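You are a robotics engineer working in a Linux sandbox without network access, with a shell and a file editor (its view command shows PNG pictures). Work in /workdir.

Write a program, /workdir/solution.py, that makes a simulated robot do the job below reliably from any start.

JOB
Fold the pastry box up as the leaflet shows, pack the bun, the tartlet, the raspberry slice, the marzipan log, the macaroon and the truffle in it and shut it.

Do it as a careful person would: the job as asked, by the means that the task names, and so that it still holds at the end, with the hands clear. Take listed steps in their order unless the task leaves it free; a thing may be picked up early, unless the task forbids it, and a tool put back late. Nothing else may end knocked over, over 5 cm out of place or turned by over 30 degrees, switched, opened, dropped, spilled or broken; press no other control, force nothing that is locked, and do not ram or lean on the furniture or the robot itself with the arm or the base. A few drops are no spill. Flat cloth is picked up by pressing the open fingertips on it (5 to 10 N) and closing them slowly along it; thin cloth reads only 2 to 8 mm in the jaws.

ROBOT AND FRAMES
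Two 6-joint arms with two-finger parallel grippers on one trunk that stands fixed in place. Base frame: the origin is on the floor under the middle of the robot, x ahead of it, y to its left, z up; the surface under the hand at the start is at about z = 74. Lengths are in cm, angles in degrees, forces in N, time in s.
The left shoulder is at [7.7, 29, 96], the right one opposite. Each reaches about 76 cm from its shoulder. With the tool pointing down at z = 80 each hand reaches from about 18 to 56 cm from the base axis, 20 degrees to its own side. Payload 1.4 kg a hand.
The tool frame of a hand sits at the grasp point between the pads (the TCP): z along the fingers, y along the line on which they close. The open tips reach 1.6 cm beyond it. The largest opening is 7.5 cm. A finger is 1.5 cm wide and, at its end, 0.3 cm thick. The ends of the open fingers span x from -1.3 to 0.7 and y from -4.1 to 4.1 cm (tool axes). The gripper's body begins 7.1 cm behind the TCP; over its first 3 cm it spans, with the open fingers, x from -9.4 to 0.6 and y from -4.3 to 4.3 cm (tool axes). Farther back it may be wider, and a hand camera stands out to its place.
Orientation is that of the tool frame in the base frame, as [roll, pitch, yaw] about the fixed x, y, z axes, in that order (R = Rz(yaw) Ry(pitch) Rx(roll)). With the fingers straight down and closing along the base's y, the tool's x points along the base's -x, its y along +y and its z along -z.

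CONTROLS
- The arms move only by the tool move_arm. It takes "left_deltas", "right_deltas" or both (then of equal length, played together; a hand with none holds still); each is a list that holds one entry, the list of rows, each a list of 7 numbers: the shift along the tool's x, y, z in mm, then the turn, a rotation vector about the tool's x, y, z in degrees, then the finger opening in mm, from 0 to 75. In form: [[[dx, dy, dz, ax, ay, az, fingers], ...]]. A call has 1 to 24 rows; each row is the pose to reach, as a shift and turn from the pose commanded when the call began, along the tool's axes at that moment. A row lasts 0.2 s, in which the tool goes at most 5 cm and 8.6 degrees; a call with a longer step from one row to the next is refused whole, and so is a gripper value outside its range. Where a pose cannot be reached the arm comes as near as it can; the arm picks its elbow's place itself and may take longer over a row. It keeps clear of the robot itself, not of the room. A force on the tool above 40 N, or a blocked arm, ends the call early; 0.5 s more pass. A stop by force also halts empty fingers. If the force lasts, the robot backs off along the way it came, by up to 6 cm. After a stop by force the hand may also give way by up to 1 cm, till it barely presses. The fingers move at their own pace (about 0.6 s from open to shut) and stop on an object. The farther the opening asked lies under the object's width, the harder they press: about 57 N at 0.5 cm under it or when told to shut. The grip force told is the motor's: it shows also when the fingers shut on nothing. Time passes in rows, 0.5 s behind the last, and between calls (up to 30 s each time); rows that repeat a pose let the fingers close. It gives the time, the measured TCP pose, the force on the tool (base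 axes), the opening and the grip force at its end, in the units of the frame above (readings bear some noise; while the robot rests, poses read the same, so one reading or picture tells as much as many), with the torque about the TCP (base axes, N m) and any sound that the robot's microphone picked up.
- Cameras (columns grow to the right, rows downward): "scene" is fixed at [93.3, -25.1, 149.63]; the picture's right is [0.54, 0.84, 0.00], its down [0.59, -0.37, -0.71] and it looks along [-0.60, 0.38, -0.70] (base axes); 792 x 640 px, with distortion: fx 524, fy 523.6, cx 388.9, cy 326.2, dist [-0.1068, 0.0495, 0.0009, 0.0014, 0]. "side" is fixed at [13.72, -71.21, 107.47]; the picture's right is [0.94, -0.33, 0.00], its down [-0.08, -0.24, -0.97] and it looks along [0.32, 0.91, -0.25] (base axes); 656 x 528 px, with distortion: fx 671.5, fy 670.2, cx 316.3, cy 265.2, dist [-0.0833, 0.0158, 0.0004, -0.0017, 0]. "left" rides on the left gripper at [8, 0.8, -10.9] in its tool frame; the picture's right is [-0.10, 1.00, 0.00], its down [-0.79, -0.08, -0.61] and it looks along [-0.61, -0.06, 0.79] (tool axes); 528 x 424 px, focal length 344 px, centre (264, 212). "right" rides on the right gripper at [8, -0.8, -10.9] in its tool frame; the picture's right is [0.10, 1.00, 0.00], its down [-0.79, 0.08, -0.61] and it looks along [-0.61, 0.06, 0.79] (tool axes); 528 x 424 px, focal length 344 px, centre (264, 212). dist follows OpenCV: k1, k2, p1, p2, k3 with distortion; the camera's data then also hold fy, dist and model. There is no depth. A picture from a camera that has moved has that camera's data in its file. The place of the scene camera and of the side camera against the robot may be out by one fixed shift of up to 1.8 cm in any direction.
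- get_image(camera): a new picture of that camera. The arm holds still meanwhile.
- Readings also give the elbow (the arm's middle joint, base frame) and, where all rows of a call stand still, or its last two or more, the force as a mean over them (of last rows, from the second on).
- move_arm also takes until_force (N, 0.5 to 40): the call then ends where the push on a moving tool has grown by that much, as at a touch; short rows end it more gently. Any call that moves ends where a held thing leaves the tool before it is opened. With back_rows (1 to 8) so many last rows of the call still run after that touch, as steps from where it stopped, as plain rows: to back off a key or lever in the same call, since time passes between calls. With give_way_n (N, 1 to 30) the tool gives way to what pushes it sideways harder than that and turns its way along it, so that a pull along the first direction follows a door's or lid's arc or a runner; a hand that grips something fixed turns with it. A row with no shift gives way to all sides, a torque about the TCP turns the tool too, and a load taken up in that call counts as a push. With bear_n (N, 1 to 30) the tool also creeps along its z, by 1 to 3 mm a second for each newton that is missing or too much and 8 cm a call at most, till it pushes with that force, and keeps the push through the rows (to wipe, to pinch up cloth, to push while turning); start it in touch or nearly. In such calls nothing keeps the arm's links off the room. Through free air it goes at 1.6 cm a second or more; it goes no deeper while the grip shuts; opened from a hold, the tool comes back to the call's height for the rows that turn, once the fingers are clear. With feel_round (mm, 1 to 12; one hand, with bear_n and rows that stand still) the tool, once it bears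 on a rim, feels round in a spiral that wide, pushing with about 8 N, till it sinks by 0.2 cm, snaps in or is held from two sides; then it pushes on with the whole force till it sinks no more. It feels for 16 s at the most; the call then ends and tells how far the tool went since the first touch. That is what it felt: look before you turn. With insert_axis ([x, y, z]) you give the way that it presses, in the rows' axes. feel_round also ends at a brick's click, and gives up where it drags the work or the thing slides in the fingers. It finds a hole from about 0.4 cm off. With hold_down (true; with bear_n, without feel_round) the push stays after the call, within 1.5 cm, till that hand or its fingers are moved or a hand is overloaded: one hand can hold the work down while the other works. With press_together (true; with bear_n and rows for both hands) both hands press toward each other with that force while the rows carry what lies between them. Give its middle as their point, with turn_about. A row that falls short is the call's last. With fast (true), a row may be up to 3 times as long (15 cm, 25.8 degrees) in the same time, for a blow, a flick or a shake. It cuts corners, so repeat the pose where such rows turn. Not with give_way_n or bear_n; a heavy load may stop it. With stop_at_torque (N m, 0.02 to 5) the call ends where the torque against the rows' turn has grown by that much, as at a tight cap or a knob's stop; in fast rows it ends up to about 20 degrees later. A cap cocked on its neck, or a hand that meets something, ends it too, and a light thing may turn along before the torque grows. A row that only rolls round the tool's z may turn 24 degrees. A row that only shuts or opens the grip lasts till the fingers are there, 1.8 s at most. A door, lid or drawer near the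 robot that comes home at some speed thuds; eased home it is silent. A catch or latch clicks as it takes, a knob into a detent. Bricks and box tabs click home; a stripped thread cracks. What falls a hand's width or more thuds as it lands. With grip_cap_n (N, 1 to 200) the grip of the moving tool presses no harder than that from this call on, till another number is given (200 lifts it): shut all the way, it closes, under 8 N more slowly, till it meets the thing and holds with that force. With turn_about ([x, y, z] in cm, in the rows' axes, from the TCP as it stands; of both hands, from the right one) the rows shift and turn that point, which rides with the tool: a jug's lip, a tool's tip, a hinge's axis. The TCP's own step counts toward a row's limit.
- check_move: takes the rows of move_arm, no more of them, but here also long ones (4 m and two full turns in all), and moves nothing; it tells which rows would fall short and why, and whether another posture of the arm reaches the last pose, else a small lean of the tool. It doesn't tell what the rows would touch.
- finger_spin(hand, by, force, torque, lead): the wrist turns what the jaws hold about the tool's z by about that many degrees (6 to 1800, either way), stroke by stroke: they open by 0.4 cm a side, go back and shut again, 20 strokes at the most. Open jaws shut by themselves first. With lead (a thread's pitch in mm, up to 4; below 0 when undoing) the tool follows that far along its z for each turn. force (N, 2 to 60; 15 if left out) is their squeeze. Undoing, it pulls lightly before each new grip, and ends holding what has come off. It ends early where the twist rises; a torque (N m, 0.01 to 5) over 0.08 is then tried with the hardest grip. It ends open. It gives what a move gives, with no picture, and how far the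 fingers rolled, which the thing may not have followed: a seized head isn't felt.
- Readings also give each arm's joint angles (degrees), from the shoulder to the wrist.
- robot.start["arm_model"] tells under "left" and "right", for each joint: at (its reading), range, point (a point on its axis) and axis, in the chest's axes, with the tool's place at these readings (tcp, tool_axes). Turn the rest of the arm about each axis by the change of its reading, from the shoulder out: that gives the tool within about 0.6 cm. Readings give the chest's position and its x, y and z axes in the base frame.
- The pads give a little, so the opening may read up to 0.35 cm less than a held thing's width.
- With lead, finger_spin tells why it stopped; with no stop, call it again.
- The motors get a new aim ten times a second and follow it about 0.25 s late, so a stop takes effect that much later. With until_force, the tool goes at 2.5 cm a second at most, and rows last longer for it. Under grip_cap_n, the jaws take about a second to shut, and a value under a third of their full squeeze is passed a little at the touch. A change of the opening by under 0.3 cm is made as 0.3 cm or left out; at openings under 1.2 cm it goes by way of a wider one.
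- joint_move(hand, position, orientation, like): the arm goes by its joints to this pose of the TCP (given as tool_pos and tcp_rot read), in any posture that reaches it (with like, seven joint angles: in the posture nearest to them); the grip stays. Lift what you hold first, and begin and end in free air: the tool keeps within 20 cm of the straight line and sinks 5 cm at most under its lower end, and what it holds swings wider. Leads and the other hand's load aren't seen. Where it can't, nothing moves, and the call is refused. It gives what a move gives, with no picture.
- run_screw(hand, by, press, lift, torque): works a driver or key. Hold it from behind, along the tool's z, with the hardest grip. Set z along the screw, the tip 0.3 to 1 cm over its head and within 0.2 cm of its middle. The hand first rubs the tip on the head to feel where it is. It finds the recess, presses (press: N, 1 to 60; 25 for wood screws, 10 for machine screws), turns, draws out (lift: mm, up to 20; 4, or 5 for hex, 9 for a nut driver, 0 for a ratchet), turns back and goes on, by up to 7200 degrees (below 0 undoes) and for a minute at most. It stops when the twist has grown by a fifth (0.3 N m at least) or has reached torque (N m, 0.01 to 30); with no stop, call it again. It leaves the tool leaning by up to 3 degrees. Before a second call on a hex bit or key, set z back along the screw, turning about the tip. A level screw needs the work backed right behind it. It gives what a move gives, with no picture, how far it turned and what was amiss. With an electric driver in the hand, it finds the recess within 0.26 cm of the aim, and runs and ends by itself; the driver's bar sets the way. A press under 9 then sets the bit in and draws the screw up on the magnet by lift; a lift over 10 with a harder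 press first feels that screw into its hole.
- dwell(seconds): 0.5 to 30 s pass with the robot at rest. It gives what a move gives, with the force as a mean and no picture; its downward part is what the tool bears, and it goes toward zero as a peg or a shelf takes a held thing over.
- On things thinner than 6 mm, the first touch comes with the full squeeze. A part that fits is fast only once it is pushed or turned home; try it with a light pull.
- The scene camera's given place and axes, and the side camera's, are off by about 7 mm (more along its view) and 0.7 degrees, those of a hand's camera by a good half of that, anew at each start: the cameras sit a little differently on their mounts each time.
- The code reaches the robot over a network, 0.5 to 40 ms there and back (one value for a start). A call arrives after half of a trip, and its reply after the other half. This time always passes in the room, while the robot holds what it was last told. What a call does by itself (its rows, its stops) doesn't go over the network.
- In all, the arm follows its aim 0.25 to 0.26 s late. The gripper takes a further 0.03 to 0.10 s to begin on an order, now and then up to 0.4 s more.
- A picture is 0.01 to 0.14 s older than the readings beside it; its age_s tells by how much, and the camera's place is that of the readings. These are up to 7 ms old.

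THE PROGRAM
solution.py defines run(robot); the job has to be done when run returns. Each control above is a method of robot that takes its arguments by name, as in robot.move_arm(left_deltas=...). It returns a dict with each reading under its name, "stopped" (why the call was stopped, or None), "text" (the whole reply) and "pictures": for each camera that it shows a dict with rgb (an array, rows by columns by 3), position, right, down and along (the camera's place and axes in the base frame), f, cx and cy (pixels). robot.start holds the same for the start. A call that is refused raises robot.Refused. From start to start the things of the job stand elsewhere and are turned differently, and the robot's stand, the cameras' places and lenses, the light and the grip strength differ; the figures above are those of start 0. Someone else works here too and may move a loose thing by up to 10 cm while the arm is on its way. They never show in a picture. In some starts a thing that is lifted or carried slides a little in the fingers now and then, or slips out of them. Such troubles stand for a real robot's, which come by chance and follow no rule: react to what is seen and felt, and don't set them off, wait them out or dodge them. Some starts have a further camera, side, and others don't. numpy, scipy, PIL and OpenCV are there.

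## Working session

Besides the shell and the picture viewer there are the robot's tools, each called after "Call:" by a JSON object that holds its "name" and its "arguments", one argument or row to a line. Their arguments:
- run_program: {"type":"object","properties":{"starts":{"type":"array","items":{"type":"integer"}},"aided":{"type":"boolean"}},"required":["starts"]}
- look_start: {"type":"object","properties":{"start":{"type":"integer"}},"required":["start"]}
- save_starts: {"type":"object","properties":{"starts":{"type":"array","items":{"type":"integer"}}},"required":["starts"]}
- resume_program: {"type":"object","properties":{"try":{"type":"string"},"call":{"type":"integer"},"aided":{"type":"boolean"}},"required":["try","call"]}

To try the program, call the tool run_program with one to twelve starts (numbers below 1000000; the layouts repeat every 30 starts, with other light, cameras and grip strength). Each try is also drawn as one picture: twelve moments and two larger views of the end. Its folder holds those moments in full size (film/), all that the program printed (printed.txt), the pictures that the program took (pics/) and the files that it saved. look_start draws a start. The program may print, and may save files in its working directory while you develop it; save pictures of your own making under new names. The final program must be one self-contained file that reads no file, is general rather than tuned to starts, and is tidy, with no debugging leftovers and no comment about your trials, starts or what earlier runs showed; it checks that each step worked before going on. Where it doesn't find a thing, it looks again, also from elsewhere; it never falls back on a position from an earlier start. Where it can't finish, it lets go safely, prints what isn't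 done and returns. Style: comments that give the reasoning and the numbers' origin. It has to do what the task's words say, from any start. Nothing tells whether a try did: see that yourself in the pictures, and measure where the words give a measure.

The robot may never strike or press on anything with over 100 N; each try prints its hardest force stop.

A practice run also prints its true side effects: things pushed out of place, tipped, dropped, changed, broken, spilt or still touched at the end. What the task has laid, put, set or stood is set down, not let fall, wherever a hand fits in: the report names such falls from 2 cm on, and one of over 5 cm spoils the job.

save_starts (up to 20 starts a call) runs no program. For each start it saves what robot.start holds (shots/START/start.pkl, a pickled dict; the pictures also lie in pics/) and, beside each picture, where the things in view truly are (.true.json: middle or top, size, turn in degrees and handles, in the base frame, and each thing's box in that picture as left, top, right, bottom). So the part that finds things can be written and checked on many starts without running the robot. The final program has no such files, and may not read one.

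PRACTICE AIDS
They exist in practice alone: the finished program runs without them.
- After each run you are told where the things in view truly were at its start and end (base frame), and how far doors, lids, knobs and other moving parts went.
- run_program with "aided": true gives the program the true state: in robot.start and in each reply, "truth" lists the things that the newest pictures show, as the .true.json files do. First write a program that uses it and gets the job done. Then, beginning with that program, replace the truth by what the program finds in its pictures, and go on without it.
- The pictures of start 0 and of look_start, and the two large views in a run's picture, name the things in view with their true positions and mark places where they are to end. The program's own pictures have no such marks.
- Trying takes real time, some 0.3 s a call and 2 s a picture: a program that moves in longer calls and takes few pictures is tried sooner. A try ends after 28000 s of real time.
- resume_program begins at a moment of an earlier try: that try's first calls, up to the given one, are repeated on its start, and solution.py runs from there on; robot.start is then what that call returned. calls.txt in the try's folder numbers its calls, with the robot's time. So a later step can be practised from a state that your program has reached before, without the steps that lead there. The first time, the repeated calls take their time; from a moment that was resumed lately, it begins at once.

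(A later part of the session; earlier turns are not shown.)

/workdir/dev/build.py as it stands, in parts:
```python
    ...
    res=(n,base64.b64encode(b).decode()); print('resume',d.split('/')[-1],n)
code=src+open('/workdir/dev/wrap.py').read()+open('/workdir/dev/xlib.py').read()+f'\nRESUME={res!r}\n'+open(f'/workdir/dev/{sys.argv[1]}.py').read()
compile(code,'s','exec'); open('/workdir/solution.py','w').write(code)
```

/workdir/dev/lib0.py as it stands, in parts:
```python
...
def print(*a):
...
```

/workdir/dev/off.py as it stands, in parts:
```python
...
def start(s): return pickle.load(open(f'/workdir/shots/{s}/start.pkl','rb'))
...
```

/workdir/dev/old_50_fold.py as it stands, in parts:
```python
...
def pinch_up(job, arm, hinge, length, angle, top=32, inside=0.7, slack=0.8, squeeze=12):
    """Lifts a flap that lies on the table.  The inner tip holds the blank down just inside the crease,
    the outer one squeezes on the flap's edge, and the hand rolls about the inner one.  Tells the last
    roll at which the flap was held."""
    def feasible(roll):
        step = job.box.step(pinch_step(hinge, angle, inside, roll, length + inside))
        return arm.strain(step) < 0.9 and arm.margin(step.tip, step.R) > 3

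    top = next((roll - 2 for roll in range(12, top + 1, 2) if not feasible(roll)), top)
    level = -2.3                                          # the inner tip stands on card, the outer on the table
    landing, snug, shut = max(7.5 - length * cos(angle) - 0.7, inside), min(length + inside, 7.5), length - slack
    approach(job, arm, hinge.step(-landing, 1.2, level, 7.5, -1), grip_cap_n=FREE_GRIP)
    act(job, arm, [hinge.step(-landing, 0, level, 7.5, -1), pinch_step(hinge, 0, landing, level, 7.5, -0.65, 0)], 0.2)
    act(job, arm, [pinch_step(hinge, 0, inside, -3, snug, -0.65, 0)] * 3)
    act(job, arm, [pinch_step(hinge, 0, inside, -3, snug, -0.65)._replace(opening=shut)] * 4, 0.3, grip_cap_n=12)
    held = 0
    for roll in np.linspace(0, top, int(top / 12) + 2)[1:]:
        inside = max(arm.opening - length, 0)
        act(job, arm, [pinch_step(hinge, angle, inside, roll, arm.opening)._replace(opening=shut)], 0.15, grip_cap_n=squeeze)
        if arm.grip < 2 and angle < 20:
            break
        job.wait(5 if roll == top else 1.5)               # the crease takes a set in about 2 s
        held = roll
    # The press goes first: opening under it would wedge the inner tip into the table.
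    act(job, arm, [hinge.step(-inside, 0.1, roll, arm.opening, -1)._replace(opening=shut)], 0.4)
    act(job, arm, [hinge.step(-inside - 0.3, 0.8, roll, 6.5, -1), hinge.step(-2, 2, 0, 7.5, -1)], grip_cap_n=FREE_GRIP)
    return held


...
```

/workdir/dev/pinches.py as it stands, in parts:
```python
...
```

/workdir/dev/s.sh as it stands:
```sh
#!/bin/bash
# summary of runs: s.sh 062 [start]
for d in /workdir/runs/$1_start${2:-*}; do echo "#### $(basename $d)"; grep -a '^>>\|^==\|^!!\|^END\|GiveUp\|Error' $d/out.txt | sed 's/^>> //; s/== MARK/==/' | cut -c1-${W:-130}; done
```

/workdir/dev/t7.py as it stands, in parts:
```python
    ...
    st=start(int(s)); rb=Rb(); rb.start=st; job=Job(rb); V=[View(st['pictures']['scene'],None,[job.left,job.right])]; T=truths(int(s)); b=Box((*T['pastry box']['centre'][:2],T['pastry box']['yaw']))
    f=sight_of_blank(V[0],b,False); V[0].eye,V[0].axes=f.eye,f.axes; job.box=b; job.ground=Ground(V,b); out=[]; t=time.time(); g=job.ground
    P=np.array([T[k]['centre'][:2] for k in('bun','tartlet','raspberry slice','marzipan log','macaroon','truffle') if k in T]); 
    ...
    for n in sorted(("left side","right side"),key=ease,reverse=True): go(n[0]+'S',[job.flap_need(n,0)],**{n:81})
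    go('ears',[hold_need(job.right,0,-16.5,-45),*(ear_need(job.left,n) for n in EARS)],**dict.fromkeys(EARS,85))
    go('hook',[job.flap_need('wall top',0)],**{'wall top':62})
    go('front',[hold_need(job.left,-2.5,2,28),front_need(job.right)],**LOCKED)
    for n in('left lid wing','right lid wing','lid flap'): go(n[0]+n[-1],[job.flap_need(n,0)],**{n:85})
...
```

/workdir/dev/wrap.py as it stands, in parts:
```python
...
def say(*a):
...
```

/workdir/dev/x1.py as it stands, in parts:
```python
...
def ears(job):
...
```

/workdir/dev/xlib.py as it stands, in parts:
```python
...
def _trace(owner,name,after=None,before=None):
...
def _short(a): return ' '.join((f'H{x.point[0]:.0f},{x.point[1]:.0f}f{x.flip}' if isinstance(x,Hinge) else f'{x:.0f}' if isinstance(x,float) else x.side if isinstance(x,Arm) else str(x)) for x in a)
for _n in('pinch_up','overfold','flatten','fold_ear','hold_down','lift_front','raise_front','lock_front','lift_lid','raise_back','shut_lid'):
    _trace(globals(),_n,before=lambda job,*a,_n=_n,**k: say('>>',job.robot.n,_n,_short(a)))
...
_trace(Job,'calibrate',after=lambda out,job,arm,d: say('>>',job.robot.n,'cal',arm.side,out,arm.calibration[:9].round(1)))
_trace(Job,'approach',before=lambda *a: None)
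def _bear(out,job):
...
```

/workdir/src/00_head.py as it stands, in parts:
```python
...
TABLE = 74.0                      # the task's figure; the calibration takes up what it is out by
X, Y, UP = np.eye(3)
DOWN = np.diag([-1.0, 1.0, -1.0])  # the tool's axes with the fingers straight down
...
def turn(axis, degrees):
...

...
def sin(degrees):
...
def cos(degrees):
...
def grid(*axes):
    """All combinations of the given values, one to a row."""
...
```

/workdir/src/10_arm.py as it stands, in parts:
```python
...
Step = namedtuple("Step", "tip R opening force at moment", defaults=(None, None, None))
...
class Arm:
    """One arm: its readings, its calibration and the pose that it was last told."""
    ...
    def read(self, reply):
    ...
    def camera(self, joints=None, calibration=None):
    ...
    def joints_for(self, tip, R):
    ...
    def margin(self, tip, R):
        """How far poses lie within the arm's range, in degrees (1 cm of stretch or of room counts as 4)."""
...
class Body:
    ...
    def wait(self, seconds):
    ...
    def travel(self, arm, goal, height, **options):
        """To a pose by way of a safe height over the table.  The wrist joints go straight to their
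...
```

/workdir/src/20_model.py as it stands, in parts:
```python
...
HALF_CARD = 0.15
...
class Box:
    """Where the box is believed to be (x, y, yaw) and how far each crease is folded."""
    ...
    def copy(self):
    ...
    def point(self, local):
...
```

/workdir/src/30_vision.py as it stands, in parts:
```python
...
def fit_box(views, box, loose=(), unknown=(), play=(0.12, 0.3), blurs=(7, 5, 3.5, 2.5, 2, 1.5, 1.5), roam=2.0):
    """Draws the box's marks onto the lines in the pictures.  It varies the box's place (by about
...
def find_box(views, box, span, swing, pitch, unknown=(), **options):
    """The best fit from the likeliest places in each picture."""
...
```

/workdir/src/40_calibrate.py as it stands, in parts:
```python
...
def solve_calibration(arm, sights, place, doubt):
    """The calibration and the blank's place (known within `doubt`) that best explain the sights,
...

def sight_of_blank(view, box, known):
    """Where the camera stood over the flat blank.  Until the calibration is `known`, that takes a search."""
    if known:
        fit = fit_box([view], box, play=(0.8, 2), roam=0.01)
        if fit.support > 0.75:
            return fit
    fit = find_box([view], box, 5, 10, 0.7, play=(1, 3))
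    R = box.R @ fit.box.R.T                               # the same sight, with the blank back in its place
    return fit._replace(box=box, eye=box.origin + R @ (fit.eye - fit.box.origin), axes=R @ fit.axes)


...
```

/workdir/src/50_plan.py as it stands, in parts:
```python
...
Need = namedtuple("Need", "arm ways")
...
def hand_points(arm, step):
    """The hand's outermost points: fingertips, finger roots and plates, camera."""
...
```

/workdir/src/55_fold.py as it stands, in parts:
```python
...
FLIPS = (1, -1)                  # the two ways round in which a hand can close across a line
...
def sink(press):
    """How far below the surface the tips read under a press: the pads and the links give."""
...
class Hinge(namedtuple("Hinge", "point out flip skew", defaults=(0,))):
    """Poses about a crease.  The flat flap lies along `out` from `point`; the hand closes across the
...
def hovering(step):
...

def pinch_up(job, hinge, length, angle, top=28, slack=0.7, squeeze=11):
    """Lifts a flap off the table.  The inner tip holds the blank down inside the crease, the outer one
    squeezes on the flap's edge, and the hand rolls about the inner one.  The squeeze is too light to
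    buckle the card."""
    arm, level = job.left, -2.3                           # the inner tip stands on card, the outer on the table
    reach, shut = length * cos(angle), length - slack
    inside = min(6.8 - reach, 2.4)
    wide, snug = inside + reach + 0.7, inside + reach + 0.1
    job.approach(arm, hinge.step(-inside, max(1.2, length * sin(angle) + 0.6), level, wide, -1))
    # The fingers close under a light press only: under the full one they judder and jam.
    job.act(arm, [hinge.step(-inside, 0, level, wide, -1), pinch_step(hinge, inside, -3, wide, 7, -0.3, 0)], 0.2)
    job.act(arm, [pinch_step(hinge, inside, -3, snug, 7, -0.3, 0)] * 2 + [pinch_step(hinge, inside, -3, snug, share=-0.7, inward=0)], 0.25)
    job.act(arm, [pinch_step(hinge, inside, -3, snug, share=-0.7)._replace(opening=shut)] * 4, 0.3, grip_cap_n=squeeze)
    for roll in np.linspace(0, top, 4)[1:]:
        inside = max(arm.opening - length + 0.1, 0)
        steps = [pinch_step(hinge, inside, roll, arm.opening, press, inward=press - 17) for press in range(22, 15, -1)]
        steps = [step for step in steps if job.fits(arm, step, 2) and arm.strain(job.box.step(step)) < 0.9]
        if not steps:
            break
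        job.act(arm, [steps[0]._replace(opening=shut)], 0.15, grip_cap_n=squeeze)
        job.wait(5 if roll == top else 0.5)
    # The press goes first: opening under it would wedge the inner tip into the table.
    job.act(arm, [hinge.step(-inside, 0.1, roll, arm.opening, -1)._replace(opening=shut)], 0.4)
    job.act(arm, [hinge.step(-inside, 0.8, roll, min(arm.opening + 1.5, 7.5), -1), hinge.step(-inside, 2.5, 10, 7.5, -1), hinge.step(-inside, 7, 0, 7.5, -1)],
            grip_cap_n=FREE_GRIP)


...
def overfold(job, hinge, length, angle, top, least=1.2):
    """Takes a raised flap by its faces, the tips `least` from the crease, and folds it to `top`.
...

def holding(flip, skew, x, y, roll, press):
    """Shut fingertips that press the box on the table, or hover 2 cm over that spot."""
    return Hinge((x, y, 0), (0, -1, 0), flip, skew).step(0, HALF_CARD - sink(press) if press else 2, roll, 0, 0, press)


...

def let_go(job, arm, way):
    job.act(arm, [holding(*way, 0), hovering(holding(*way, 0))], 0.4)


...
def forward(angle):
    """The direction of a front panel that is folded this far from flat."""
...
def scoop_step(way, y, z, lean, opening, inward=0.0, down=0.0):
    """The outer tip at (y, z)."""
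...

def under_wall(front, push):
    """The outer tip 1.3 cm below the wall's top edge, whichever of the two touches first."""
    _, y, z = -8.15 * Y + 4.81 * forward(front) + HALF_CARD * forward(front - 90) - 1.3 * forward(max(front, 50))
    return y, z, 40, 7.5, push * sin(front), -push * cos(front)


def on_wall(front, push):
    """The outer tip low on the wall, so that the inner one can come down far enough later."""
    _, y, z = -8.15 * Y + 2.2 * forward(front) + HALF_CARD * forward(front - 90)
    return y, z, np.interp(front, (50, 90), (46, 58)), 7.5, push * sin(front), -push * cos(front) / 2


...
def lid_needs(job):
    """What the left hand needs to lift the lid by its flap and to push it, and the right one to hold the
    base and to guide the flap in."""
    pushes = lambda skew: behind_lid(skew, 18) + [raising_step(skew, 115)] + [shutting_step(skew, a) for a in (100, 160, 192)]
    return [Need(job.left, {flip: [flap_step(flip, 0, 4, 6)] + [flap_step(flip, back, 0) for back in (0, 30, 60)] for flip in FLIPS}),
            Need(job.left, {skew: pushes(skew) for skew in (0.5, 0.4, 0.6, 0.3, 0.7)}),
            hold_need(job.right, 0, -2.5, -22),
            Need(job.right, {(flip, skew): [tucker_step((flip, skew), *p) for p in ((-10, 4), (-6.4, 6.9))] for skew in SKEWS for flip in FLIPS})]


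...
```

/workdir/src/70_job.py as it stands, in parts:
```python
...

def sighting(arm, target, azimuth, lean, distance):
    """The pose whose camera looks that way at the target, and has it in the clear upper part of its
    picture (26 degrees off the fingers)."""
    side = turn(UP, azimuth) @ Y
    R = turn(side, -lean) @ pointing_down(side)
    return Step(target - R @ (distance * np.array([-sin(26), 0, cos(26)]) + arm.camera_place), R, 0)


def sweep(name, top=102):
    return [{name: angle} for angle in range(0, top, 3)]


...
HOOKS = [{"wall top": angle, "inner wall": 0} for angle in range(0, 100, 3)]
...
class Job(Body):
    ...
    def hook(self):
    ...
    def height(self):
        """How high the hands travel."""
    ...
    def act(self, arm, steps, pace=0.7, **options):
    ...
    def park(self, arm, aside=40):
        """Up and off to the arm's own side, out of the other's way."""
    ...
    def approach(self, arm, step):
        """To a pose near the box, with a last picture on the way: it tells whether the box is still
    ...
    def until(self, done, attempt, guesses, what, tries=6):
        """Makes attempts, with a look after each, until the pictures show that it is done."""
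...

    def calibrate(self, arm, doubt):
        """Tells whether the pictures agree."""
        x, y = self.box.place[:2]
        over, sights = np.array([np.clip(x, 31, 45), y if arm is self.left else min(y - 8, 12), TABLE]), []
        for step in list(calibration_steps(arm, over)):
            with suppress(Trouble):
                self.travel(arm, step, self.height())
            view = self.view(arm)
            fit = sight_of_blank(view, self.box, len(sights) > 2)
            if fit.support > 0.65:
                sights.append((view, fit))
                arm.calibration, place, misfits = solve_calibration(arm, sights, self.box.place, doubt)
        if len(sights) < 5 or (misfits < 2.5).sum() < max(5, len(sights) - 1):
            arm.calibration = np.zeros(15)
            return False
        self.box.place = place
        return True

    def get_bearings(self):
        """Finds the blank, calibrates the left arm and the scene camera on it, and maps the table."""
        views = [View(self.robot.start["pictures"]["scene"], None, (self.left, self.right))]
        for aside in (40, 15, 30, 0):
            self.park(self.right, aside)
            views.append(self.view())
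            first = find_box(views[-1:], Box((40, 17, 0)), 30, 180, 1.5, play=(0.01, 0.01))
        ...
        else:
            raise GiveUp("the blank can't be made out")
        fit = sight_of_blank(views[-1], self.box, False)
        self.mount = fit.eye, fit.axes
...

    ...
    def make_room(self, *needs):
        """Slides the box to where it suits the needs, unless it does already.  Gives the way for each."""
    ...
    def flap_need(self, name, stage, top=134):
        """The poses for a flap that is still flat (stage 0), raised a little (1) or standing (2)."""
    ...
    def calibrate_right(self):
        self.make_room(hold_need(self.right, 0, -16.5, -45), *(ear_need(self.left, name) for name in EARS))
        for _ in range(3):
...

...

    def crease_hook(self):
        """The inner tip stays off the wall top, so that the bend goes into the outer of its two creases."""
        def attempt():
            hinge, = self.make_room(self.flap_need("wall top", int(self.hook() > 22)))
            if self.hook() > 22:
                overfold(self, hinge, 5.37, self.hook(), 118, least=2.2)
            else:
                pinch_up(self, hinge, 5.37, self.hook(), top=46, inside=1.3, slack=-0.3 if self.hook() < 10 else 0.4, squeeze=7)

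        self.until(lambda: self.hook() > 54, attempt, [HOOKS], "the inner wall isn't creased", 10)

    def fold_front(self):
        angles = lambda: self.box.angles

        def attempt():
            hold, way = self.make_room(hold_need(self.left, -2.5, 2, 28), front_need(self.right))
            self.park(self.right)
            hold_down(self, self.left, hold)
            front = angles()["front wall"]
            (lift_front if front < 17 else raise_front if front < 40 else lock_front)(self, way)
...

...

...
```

Call:
{"name": "resume_program", "arguments": {
  "try": "062_start22",
  "call": 93,
  "aided": true
}}

```text
start 22: the program ran to its end; ended at 425 s after 104 calls; force stops 0; side effects: none; picture: runs/064_start22/film.png
truly, at the start (base frame, cm): pastry box middle [40.8, 15.5, 74.1], turned -17.0 degrees; bun middle [51.7, -13.5, 75.8], turned -70.0 degrees; pastry box inside top [40.9, 15.7, 74.3], turned -17.0 degrees; tartlet middle [54.9, -22.6, 75.6], turned -70.0 degrees; raspberry slice middle [43.7, -16.4, 75.7], turned -70.0 degrees; marzipan log middle [46.9, -25.4, 75.9], turned -70.0 degrees; macaroon middle [35.7, -19.3, 75.9], turned -70.0 degrees; truffle middle [38.9, -28.3, 75.9], turned -70.0 degrees; pastry board middle [45.3, -20.9, 74.4], turned -70.0 degrees; pastry box left front ear middle [26.7, 8.5, 74.1], turned to -0.0 degrees (shut 90.0, open 0.0); pastry box wall top middle [37.0, 2.8, 74.1], turned to -0.0 degrees (shut 90.0, open 0.0); pastry box front wall middle [37.8, 5.4, 74.1], turned to -0.0 degrees (shut 90.0, open 0.0); pastry box inner wall middle [36.3, 0.2, 74.1], turned to -0.0 degrees (shut 90.0, open 0.0); pastry box left side middle [29.8, 18.8, 74.1], turned to 0.0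 degrees (shut 90.0, open 0.0); pastry box right front ear middle [48.8, 1.9, 74.1], turned to -0.0 degrees (shut 90.0, open 0.0); pastry box left back ear middle [32.8, 28.9, 74.1], turned to 0.0 degrees (shut 90.0, open 0.0)
truly, at the end (base frame, cm): pastry box middle [39.5, 20.4, 74.2], turned -4.0 degrees; bun middle [51.7, -13.5, 75.8], turned -70.0 degrees; pastry box inside top [39.5, 20.5, 74.3], turned -4.0 degrees; tartlet middle [54.9, -22.6, 75.6], turned -70.0 degrees; raspberry slice middle [43.7, -16.4, 75.7], turned -70.0 degrees; marzipan log middle [46.9, -25.4, 75.9], turned -70.0 degrees; macaroon middle [35.7, -19.3, 75.9], turned -70.0 degrees; truffle middle [38.9, -28.3, 75.9], turned -70.0 degrees; pastry box right side middle [51.0, 19.6, 74.6], turned to 11.4 degrees (shut 90.0, open 0.0); pastry box back wall middle [40.2, 30.9, 74.2], turned to -0.0 degrees (shut 90.0, open 0.0); pastry box left side middle [29.7, 21.0, 76.5], turned to 73.8 degrees (shut 90.0, open 0.0); pastry box right back ear middle [51.7, 30.1, 74.6], turned to 0.2 degrees (shut 90.0, open 0.0); pastry box front wall middle [38.8, 9.8, 74.2], turned to -0.0 degrees (shut 90.0, open 0.0); pastry box left back ear middle [30.4, 31.5, 76.5], turned to 0.1 degrees (shut 90.0, open 0.0); pastry box right front ear middle [50.3, 8.9, 74.6], turned to 0.2 degrees (shut 90.0, open 0.0); pastry box wall top middle [38.6, 7.1, 74.2], turned to 5.8 degrees (shut 90.0, open 0.0)
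truly, parts that move: pastry box left front ear turns from 90 (shut) to 0 (open) degrees: -0 at the start, -0 to -0 on the way, -0 at the end; pastry box wall top turns from 90 (shut) to 0 (open) degrees: -0 at the start, -0 to 19.6 on the way, 5.8 at the end; pastry box front wall turns from 90 (shut) to 0 (open) degrees: -0 at the start, -0.2 to 0.4 on the way, -0 at the end; pastry box inner wall turns from 90 (shut) to 0 (open) degrees: -0 at the start, -0 to 15 on the way, 2.1 at the end; pastry box left side turns from 90 (shut) to 0 (open) degrees: 0 at the start, 0 to 74.1 on the way, 73.8 at the end; pastry box right front ear turns from 90 (shut) to 0 (open) degrees: -0 at the start, -0 to 0.3 on the way, 0.2 at the end; pastry box left back ear turns from 90 (shut) to 0 (open) degrees: 0 at the start, 0 to 0.1 on the way, 0.1 at the end; pastry box back wall turns from 90 (shut) to 0 (open) degrees: -0 at the start, -0.2 to 0.3 on the way, -0 at the end
```

```bash
cd /workdir && python dev/pinches.py 064 | cut -c1-330; dev/s.sh 064 | grep -v pinch_up
```

```text
22 93 H9,0f-1 | [r2 o6.88 g0] [r4 o6.25 g10] [r8 o5.93 g7 rS=16] [r16 o5.53 g12 rS=25] [r25 o4.16 g0 rS=11]
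22 116 H9,22f-1 | [r3 o6.44 g0] [r4 o6.10 g13] [r8 o6.00 g9 rW=19] [r16 o5.83 g8 rW=32] [r24 o3.25 g0 rW=13]
22 137 H-9,22f1 | [r1 o6.50 g0] [r2 o6.17 g10] [r10 o5.93 g12 lW=18] [r18 o5.70 g10 lW=32] [r28 o5.17 g8 lW=44]
22 157 H0,28f1 | [r2 o6.50 g1] [r2 o5.85 g11 LF=1] [r8 o5.64 g15 LF=17] [r17 o5.53 g9 LF=29] [r26 o4.92 g8 LF=40]
22 177 H-3,-13f-1 | [r2 o6.92 g1] [r3 o6.33 g10] [r8 o6.06 g10 T=7 I=7] [r17 o5.99 g6 T=13 I=12] [r26 o5.45 g8 T=20 I=15]
#### 064_start22
116 look @38.2,21.6,-4 err 0.0,-0.0,-0.9 rS=9/11 s0.93
137 look @38.1,21.6,-3 err -0.0,-0.0,-0.3 rW=11/13 s0.91
157 look @38.1,21.4,-4 err -0.2,-0.2,-0.6 lW=17/21 s0.94
177 look @37.9,20.7,-4 err -0.3,-0.1,-0.6 LF=22/20 s0.93
197 look @38.2,20.6,-4 err -0.0,-0.2,-0.4 T=5/6 I=1/2 s0.91
END 197 None
```

```bash
cd /workdir && python - <<'EOF'
p='/workdir/src/55_fold.py'; s=open(p).read()
s=s.replace("top=28, slack=0.7, squeeze=11):","top=28, slack=0.7):").replace("grip_cap_n=squeeze","grip_cap_n=11").replace("job.wait(5 if roll == top else 0.5)","job.wait(5 if roll == top else 1.5)")
a=s.index("def holding("); b=s.index("def let_go")
s=s[:a]+'''def holding(flip, skew, y, roll, press):
    """Shut fingertips that press the box on the table, or hover 2 cm over that spot.  The fingers'
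    plates are set in the middle of the box, where they pass between the ears."""
    return Hinge((flip * (2.7 - 0.115 * skew), y, 0), (0, -1, 0), flip, skew).step(0, HALF_CARD - sink(press) if press else 2, roll, 0, 0, press)


def hold_need(arm, *spot):
    return Need(arm, {(flip, skew, *spot): [hovering(holding(flip, skew, *spot, 0)), holding(flip, skew, *spot, 17)]
                      for skew in SKEWS for flip in FLIPS})


def hold_down(job, arm, way):
    job.approach(arm, holding(*way, 0))
    job.act(arm, [holding(*way, 4), holding(*way, 17)], 0.25)


'''+s[b:]
a=s.index("def under_wall("); b=s.index("def on_wall")
s=s[:a]+'''def under_flap(crease, length, lean, opening, angle, push=0.0):
    """The outer tip 1.3 cm past a front panel's edge, whichever of the two touches first."""
    _, y, z = crease * Y + length * forward(angle) + HALF_CARD * forward(angle - 90) - 1.3 * forward(max(angle, 90 - lean))
    return y, max(z, 0.1), lean, opening, push * sin(angle), -push * cos(angle)


def under_hook(*args):
    return under_flap(-12.96, 5.37, 48, 2, *args)


def under_wall(*args):
    return under_flap(-8.15, 4.81, 40, 7.5, *args)


def scoop_need(arm):
    poses = lambda way: [scoop_step(way, -21, 6, 48, 2), scoop_step(way, -20.5, 0.2, 48, 2), scoop_step(way, *under_hook(98))]
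    return Need(arm, {(flip, skew): poses((flip, skew)) for skew in SKEWS for flip in FLIPS})


def scoop_hook(job, way):
    """Slips a fingertip under the inner wall and pushes it up.  A push on its end bends the crease that
    is farther from there; a grip on its faces would bend the nearer one, which has to stay straight."""
    arm, y, at = job.right, -12.96 - 5.37 * cos(job.hook()), lambda *a: scoop_step(way, *a)
    job.approach(arm, at(y - 2.5, 2.5, 48, 2))
    job.act(arm, [at(y - 1.8, 0.3, 48, 2), at(y - 1.5, 0, 48, 2, 0, 4), at(y + 0.8, 0, 48, 2, 3, 3)], 0.15)
    job.act(arm, [at(*under_hook(a, 4)) for a in np.linspace(max(job.hook(), 20), 98, 9)], 0.12)
    job.wait(5)
    job.act(arm, [at(*under_hook(a)) for a in (80, 60, 45)] + [at(-19, 4, 48, 2), at(-19.5, 7, 48, 2)], 0.4)


'''+s[b:]
s=s.replace("hold_need(job.right, 0, -2.5, -22)","hold_need(job.right, -2.5, -22)")
open(p,'w').write(s)

p='/workdir/src/40_calibrate.py'; s=open(p).read()
a=s.index("def sight_of_blank")
s=s[:a]+'''def sight_of_box(view, box):
    """Where the camera stood over the box.  If it isn't about where it is thought to be, that takes a search."""
    fit = fit_box([view], box, play=(0.8, 2), roam=0.01)
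    if fit.support > 0.85:
        return fit
    found = find_box([view], box, 5, 10, 0.7, play=(1, 3))
    R = box.R @ found.box.R.T                             # the same sight, with the box back in its place
    return max(fit, found._replace(box=box, eye=box.origin + R @ (found.eye - found.box.origin), axes=R @ found.axes), key=merit)


def sighting(arm, target, azimuth, lean, distance, tilt=0):
    """The pose whose camera looks that way at the target, and has it in the clear upper part of its
    picture (26 degrees off the fingers)."""
    R = turn(UP, azimuth) @ turn(X, tilt) @ turn(Y, -lean) @ DOWN
    return Step(target - R @ (distance * np.array([-sin(26), 0, cos(26)]) + arm.camera_place), R, 0)


def calibration_steps(arm, box, count=9):
    """Poses that look at the box and are as unlike in their joint angles as may be, in a short round."""
    steps = [sighting(arm, box.point(-3 * Y), *choice)
             for choice in grid(np.arange(0, 360, 15), (-24, -12, 0, 12), (27, 32), (-28, -14, 0, 14, 28))]
    steps = [step for step in steps if arm.margin(step.tip, step.R) > 6 and hand_points(arm, step)[:, 2].min() > TABLE + 9.5]
    if len(steps) < count:
        return []
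    q = np.array([arm.joints_for(step.tip, step.R)[0] for step in steps]) * [1, 1, 1, 1, 1.5, 0.5]
    chosen = [np.linalg.norm(q - q.mean(0), axis=1).argmin()]
    while len(chosen) < count:
        chosen.append(np.linalg.norm(q[:, None] - q[chosen], axis=2).min(1).argmax())
    return [steps[k] for k in sorted(chosen, key=lambda k: q[k, 5])]


'''
open(p,'w').write(s)

p='/workdir/src/70_job.py'; s=open(p).read()
a=s.index("def sighting("); b=s.index("def sweep(")
s=s[:a]+s[b:]
a=s.index("    def calibrate(self"); b=s.index("    def get_bearings")
s=s[:a]+'''    def calibrate(self, arm, doubt):
        """Each round reads the pictures anew from where the last one put the camera.  Tells whether they agree."""
        views, box, misfits = [], self.box.copy(), np.zeros(0)
        for step in calibration_steps(arm, box):
            with suppress(Trouble):
                self.travel(arm, step, self.height())
            views.append(self.view(arm))
        for _ in range(3):
            sights = [(view, sight_of_box(view, box)) for view in views]
            sights = [(view, fit) for view, fit in sights if fit.support > 0.7 and fit.count > 60]
            if len(sights) < 3:
                break
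            arm.calibration, box.place, misfits = solve_calibration(arm, sights, self.box.place, doubt)
            for view in views:
                view.eye, view.axes = arm.camera(view.joints)
        if (misfits < 2.5).sum() < max(6, len(misfits) - 1):
            arm.calibration = np.zeros(15)
            return False
        self.box = box
        return True

'''+s[b:]
s=s.replace("sight_of_blank(views[-1], self.box, False)","sight_of_box(views[-1], self.box)")
s=s.replace("hold_need(self.right, 0, -16.5, -45)","hold_need(self.right, -16.5, -45)").replace("hold_need(self.left, -2.5, 2, 28)","hold_need(self.left, 2, 28)")
a=s.index("    def crease_hook("); b=s.index("    def fold_front")
s=s[:a]+'''    def crease_hook(self):
        def attempt():
            if self.hook() < 6:
                hinge, = self.make_room(self.flap_need("wall top", 0))
                pinch_up(self, hinge, 5.37, self.hook(), slack=0.1)       # the inner tip stays off the wall top
            elif self.box.angles["wall top"] < 32:
                hold, way = self.make_room(hold_need(self.left, -11.5, 24), scoop_need(self.right))
                self.park(self.right)
                hold_down(self, self.left, hold)
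                scoop_hook(self, way)
                self.park(self.right)
                let_go(self, self.left, hold)
            else:
                hinge, = self.make_room(self.flap_need("wall top", 1))
                overfold(self, hinge, 5.37, self.hook(), 118, least=2.2)

        self.until(lambda: self.hook() > 54, attempt, [HOOKS], "the inner wall isn't creased", 10)

'''+s[b:]
open(p,'w').write(s)
p='/workdir/dev/xlib.py'; s=open(p).read()
s=s.replace("'hold_down',","'hold_down','scoop_hook',")
s=s.replace("_trace(Job,'approach',","_trace(globals(),'solve_calibration',after=lambda out,arm,s,*a: say('>> mis',out[2].round(1)))\n_trace(Job,'approach',")
open(p,'w').write(s)
EOF
sed -i 's/sight_of_blank(V\[0\],b,False)/sight_of_box(V[0],b)/; s/job.right,0,-16.5/job.right,-16.5/; s/job.left,-2.5,2,28/job.left,2,28/' dev/t7.py
sed -i "s/    go('front'/    go('scoop',[hold_need(job.left,-11.5,24),scoop_need(job.right)]); go('front'/" dev/t7.py
cat > /tmp/a.py <<'EOF'
exec(open('/workdir/dev/off.py').read())
for side,pl in(('left',(41,25,-86)),('left',(49,13,2)),('left',(30,20,10)),('left',(37,6,-80)),('left',(41,38,0)),('right',(37,22,0)),('right',(37,30,0)),('right',(40,28,-19))):
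    arm=Arm(side,start(0)); t=time.time(); S=calibration_steps(arm,Box(pl)); q=np.array([arm.joints_for(s.tip,s.R)[0] for s in S])
    print(side,pl,len(S),*(['min',q.min(0).round(),'max',q.max(0).round(),'z',np.round([s.tip[2]-74 for s in S])] if S else []),'%.1fs'%(time.time()-t))
EOF
python /tmp/a.py; python dev/t7.py 14 22 26 7 | cut -c1-250
```

```text
left (41, 25, -86) 9 min [ -40.  -16.  -12.  -83.  -29. -111.] max [ 19.  43.  70. -10.  32. 105.] z [16. 10. 12. 10. 12. 11. 10. 11. 10.] 0.2s
left (49, 13, 2) 9 min [ -47.   14.  -41.  -88.  -36. -112.] max [ -4.  62.  41. -10.  35. 111.] z [13. 11. 11. 11. 11. 11. 12. 11. 10.] 0.2s
left (30, 20, 10) 9 min [ -62.  -16.    0.  -61.  -32. -112.] max [ 10.  27.  61. -10.  30. 111.] z [11. 15. 16. 16. 16. 12. 12. 15. 16.] 0.2s
left (37, 6, -80) 9 min [ -63.   -8.  -19.  -89.  -36. -112.] max [-13.  49.  63. -13.  26. 106.] z [14. 17. 11. 12. 11. 10. 11. 11. 16.] 0.2s
left (41, 38, 0) 9 min [ -17.  -19.  -17.  -88.  -36. -103.] max [ 37.  49.  68. -12.  29. 102.] z [11. 13. 11. 12. 11. 10. 11. 13. 11.] 0.2s
right (37, 22, 0) 9 min [  39.   26.  -45.  -80.  -23. -108.] max [ 70.  58.  14. -21.  36. 109.] z [11. 15. 16. 16. 15. 10. 15. 13. 11.] 0.2s
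right (37, 30, 0) 9 min [  48.   36.  -46.  -70.  -18. -111.] max [ 70.  62.  -1. -32.  29. 112.] z [15. 11. 16. 13. 13. 10. 13. 17. 15.] 0.2s
right (40, 28, -19) 9 min [  45.   37.  -40.  -72.  -30. -110.] max [ 73.  56.  -6. -37.  30. 101.] z [11. 15. 16. 13. 13. 13. 15. 15. 13.] 0.2s
14 e18 lS rS >37,31,-2 ears hook >40,24,7 scoop >34,26,10 front >38,20,-5 lg rg lp lid 13s
22 e18 lS!-0.2 >37,22,1 rS ears hook scoop front >39,22,-5 lg rg lp lid 5s
26 e28 lS!-0.9 >37,28,2 rS ears hook >37,26,-7 scoop >37,23,-1 front >37,23,-7 lg rg lp lid 13s
7 e14 rS >40,21,18 lS >37,30,3 ears hook scoop >37,22,0 front >36,26,-9 lg >36,22,0 rg lp lid 15s
```

```bash
cd /workdir && wc src/*.py && cat dev/build.py && cat dev/s.sh && ls runs | tail -8
```

```text
   72   256  1987 src/00_head.py
  259  1792 13768 src/10_arm.py
  143   829  6443 src/20_model.py
  225  1810 13205 src/30_vision.py
   65   510  3674 src/40_calibrate.py
   67   584  4353 src/45_ground.py
   80   601  4447 src/50_plan.py
  429  3263 22099 src/55_fold.py
  336  1772 16372 src/70_job.py
 1676 11417 86348 total
import sys,glob,pickle,base64
src=''.join(open(f).read() for f in sorted(glob.glob('/workdir/src/*.py')))
res=None
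if len(sys.argv)>2:
    d=glob.glob(f'/workdir/runs/{sys.argv[2]}*')[0]; M=pickle.load(open(d+'/marks.pkl','rb'))
    if sys.argv[3].isdigit():
        n=int(sys.argv[3]); D=pickle.loads(max([m for m in M.values() if m[0]<=n],key=lambda m:m[0])[1]); log=pickle.load(open(d+'/log.pkl','rb'))
        st=[e for e in log if e[0]==n+1][0][4]; D['T']=[e for e in log if e[0]==n][0][5]; D['box']=(st['place'],st['angles']); D['arms']=[dict(calibration=c,sure=False) for c in st['cal']]; b=pickle.dumps(D)
    else: n,b=M[sys.argv[3]]
    res=(n,base64.b64encode(b).decode()); print('resume',d.split('/')[-1],n)
code=src+open('/workdir/dev/wrap.py').read()+open('/workdir/dev/xlib.py').read()+f'\nRESUME={res!r}\n'+open(f'/workdir/dev/{sys.argv[1]}.py').read()
compile(code,'s','exec'); open('/workdir/solution.py','w').write(code)
#!/bin/bash
# summary of runs: s.sh 062 [start]
for d in /workdir/runs/$1_start${2:-*}; do echo "#### $(basename $d)"; grep -a '^>>\|^==\|^!!\|^END\|GiveUp\|Error' $d/out.txt | sed 's/^>> //; s/== MARK/==/' | cut -c1-${W:-130}; done
061_start26
061_start7
062_start14
062_start22
062_start26
062_start7
063_start22
064_start22
```

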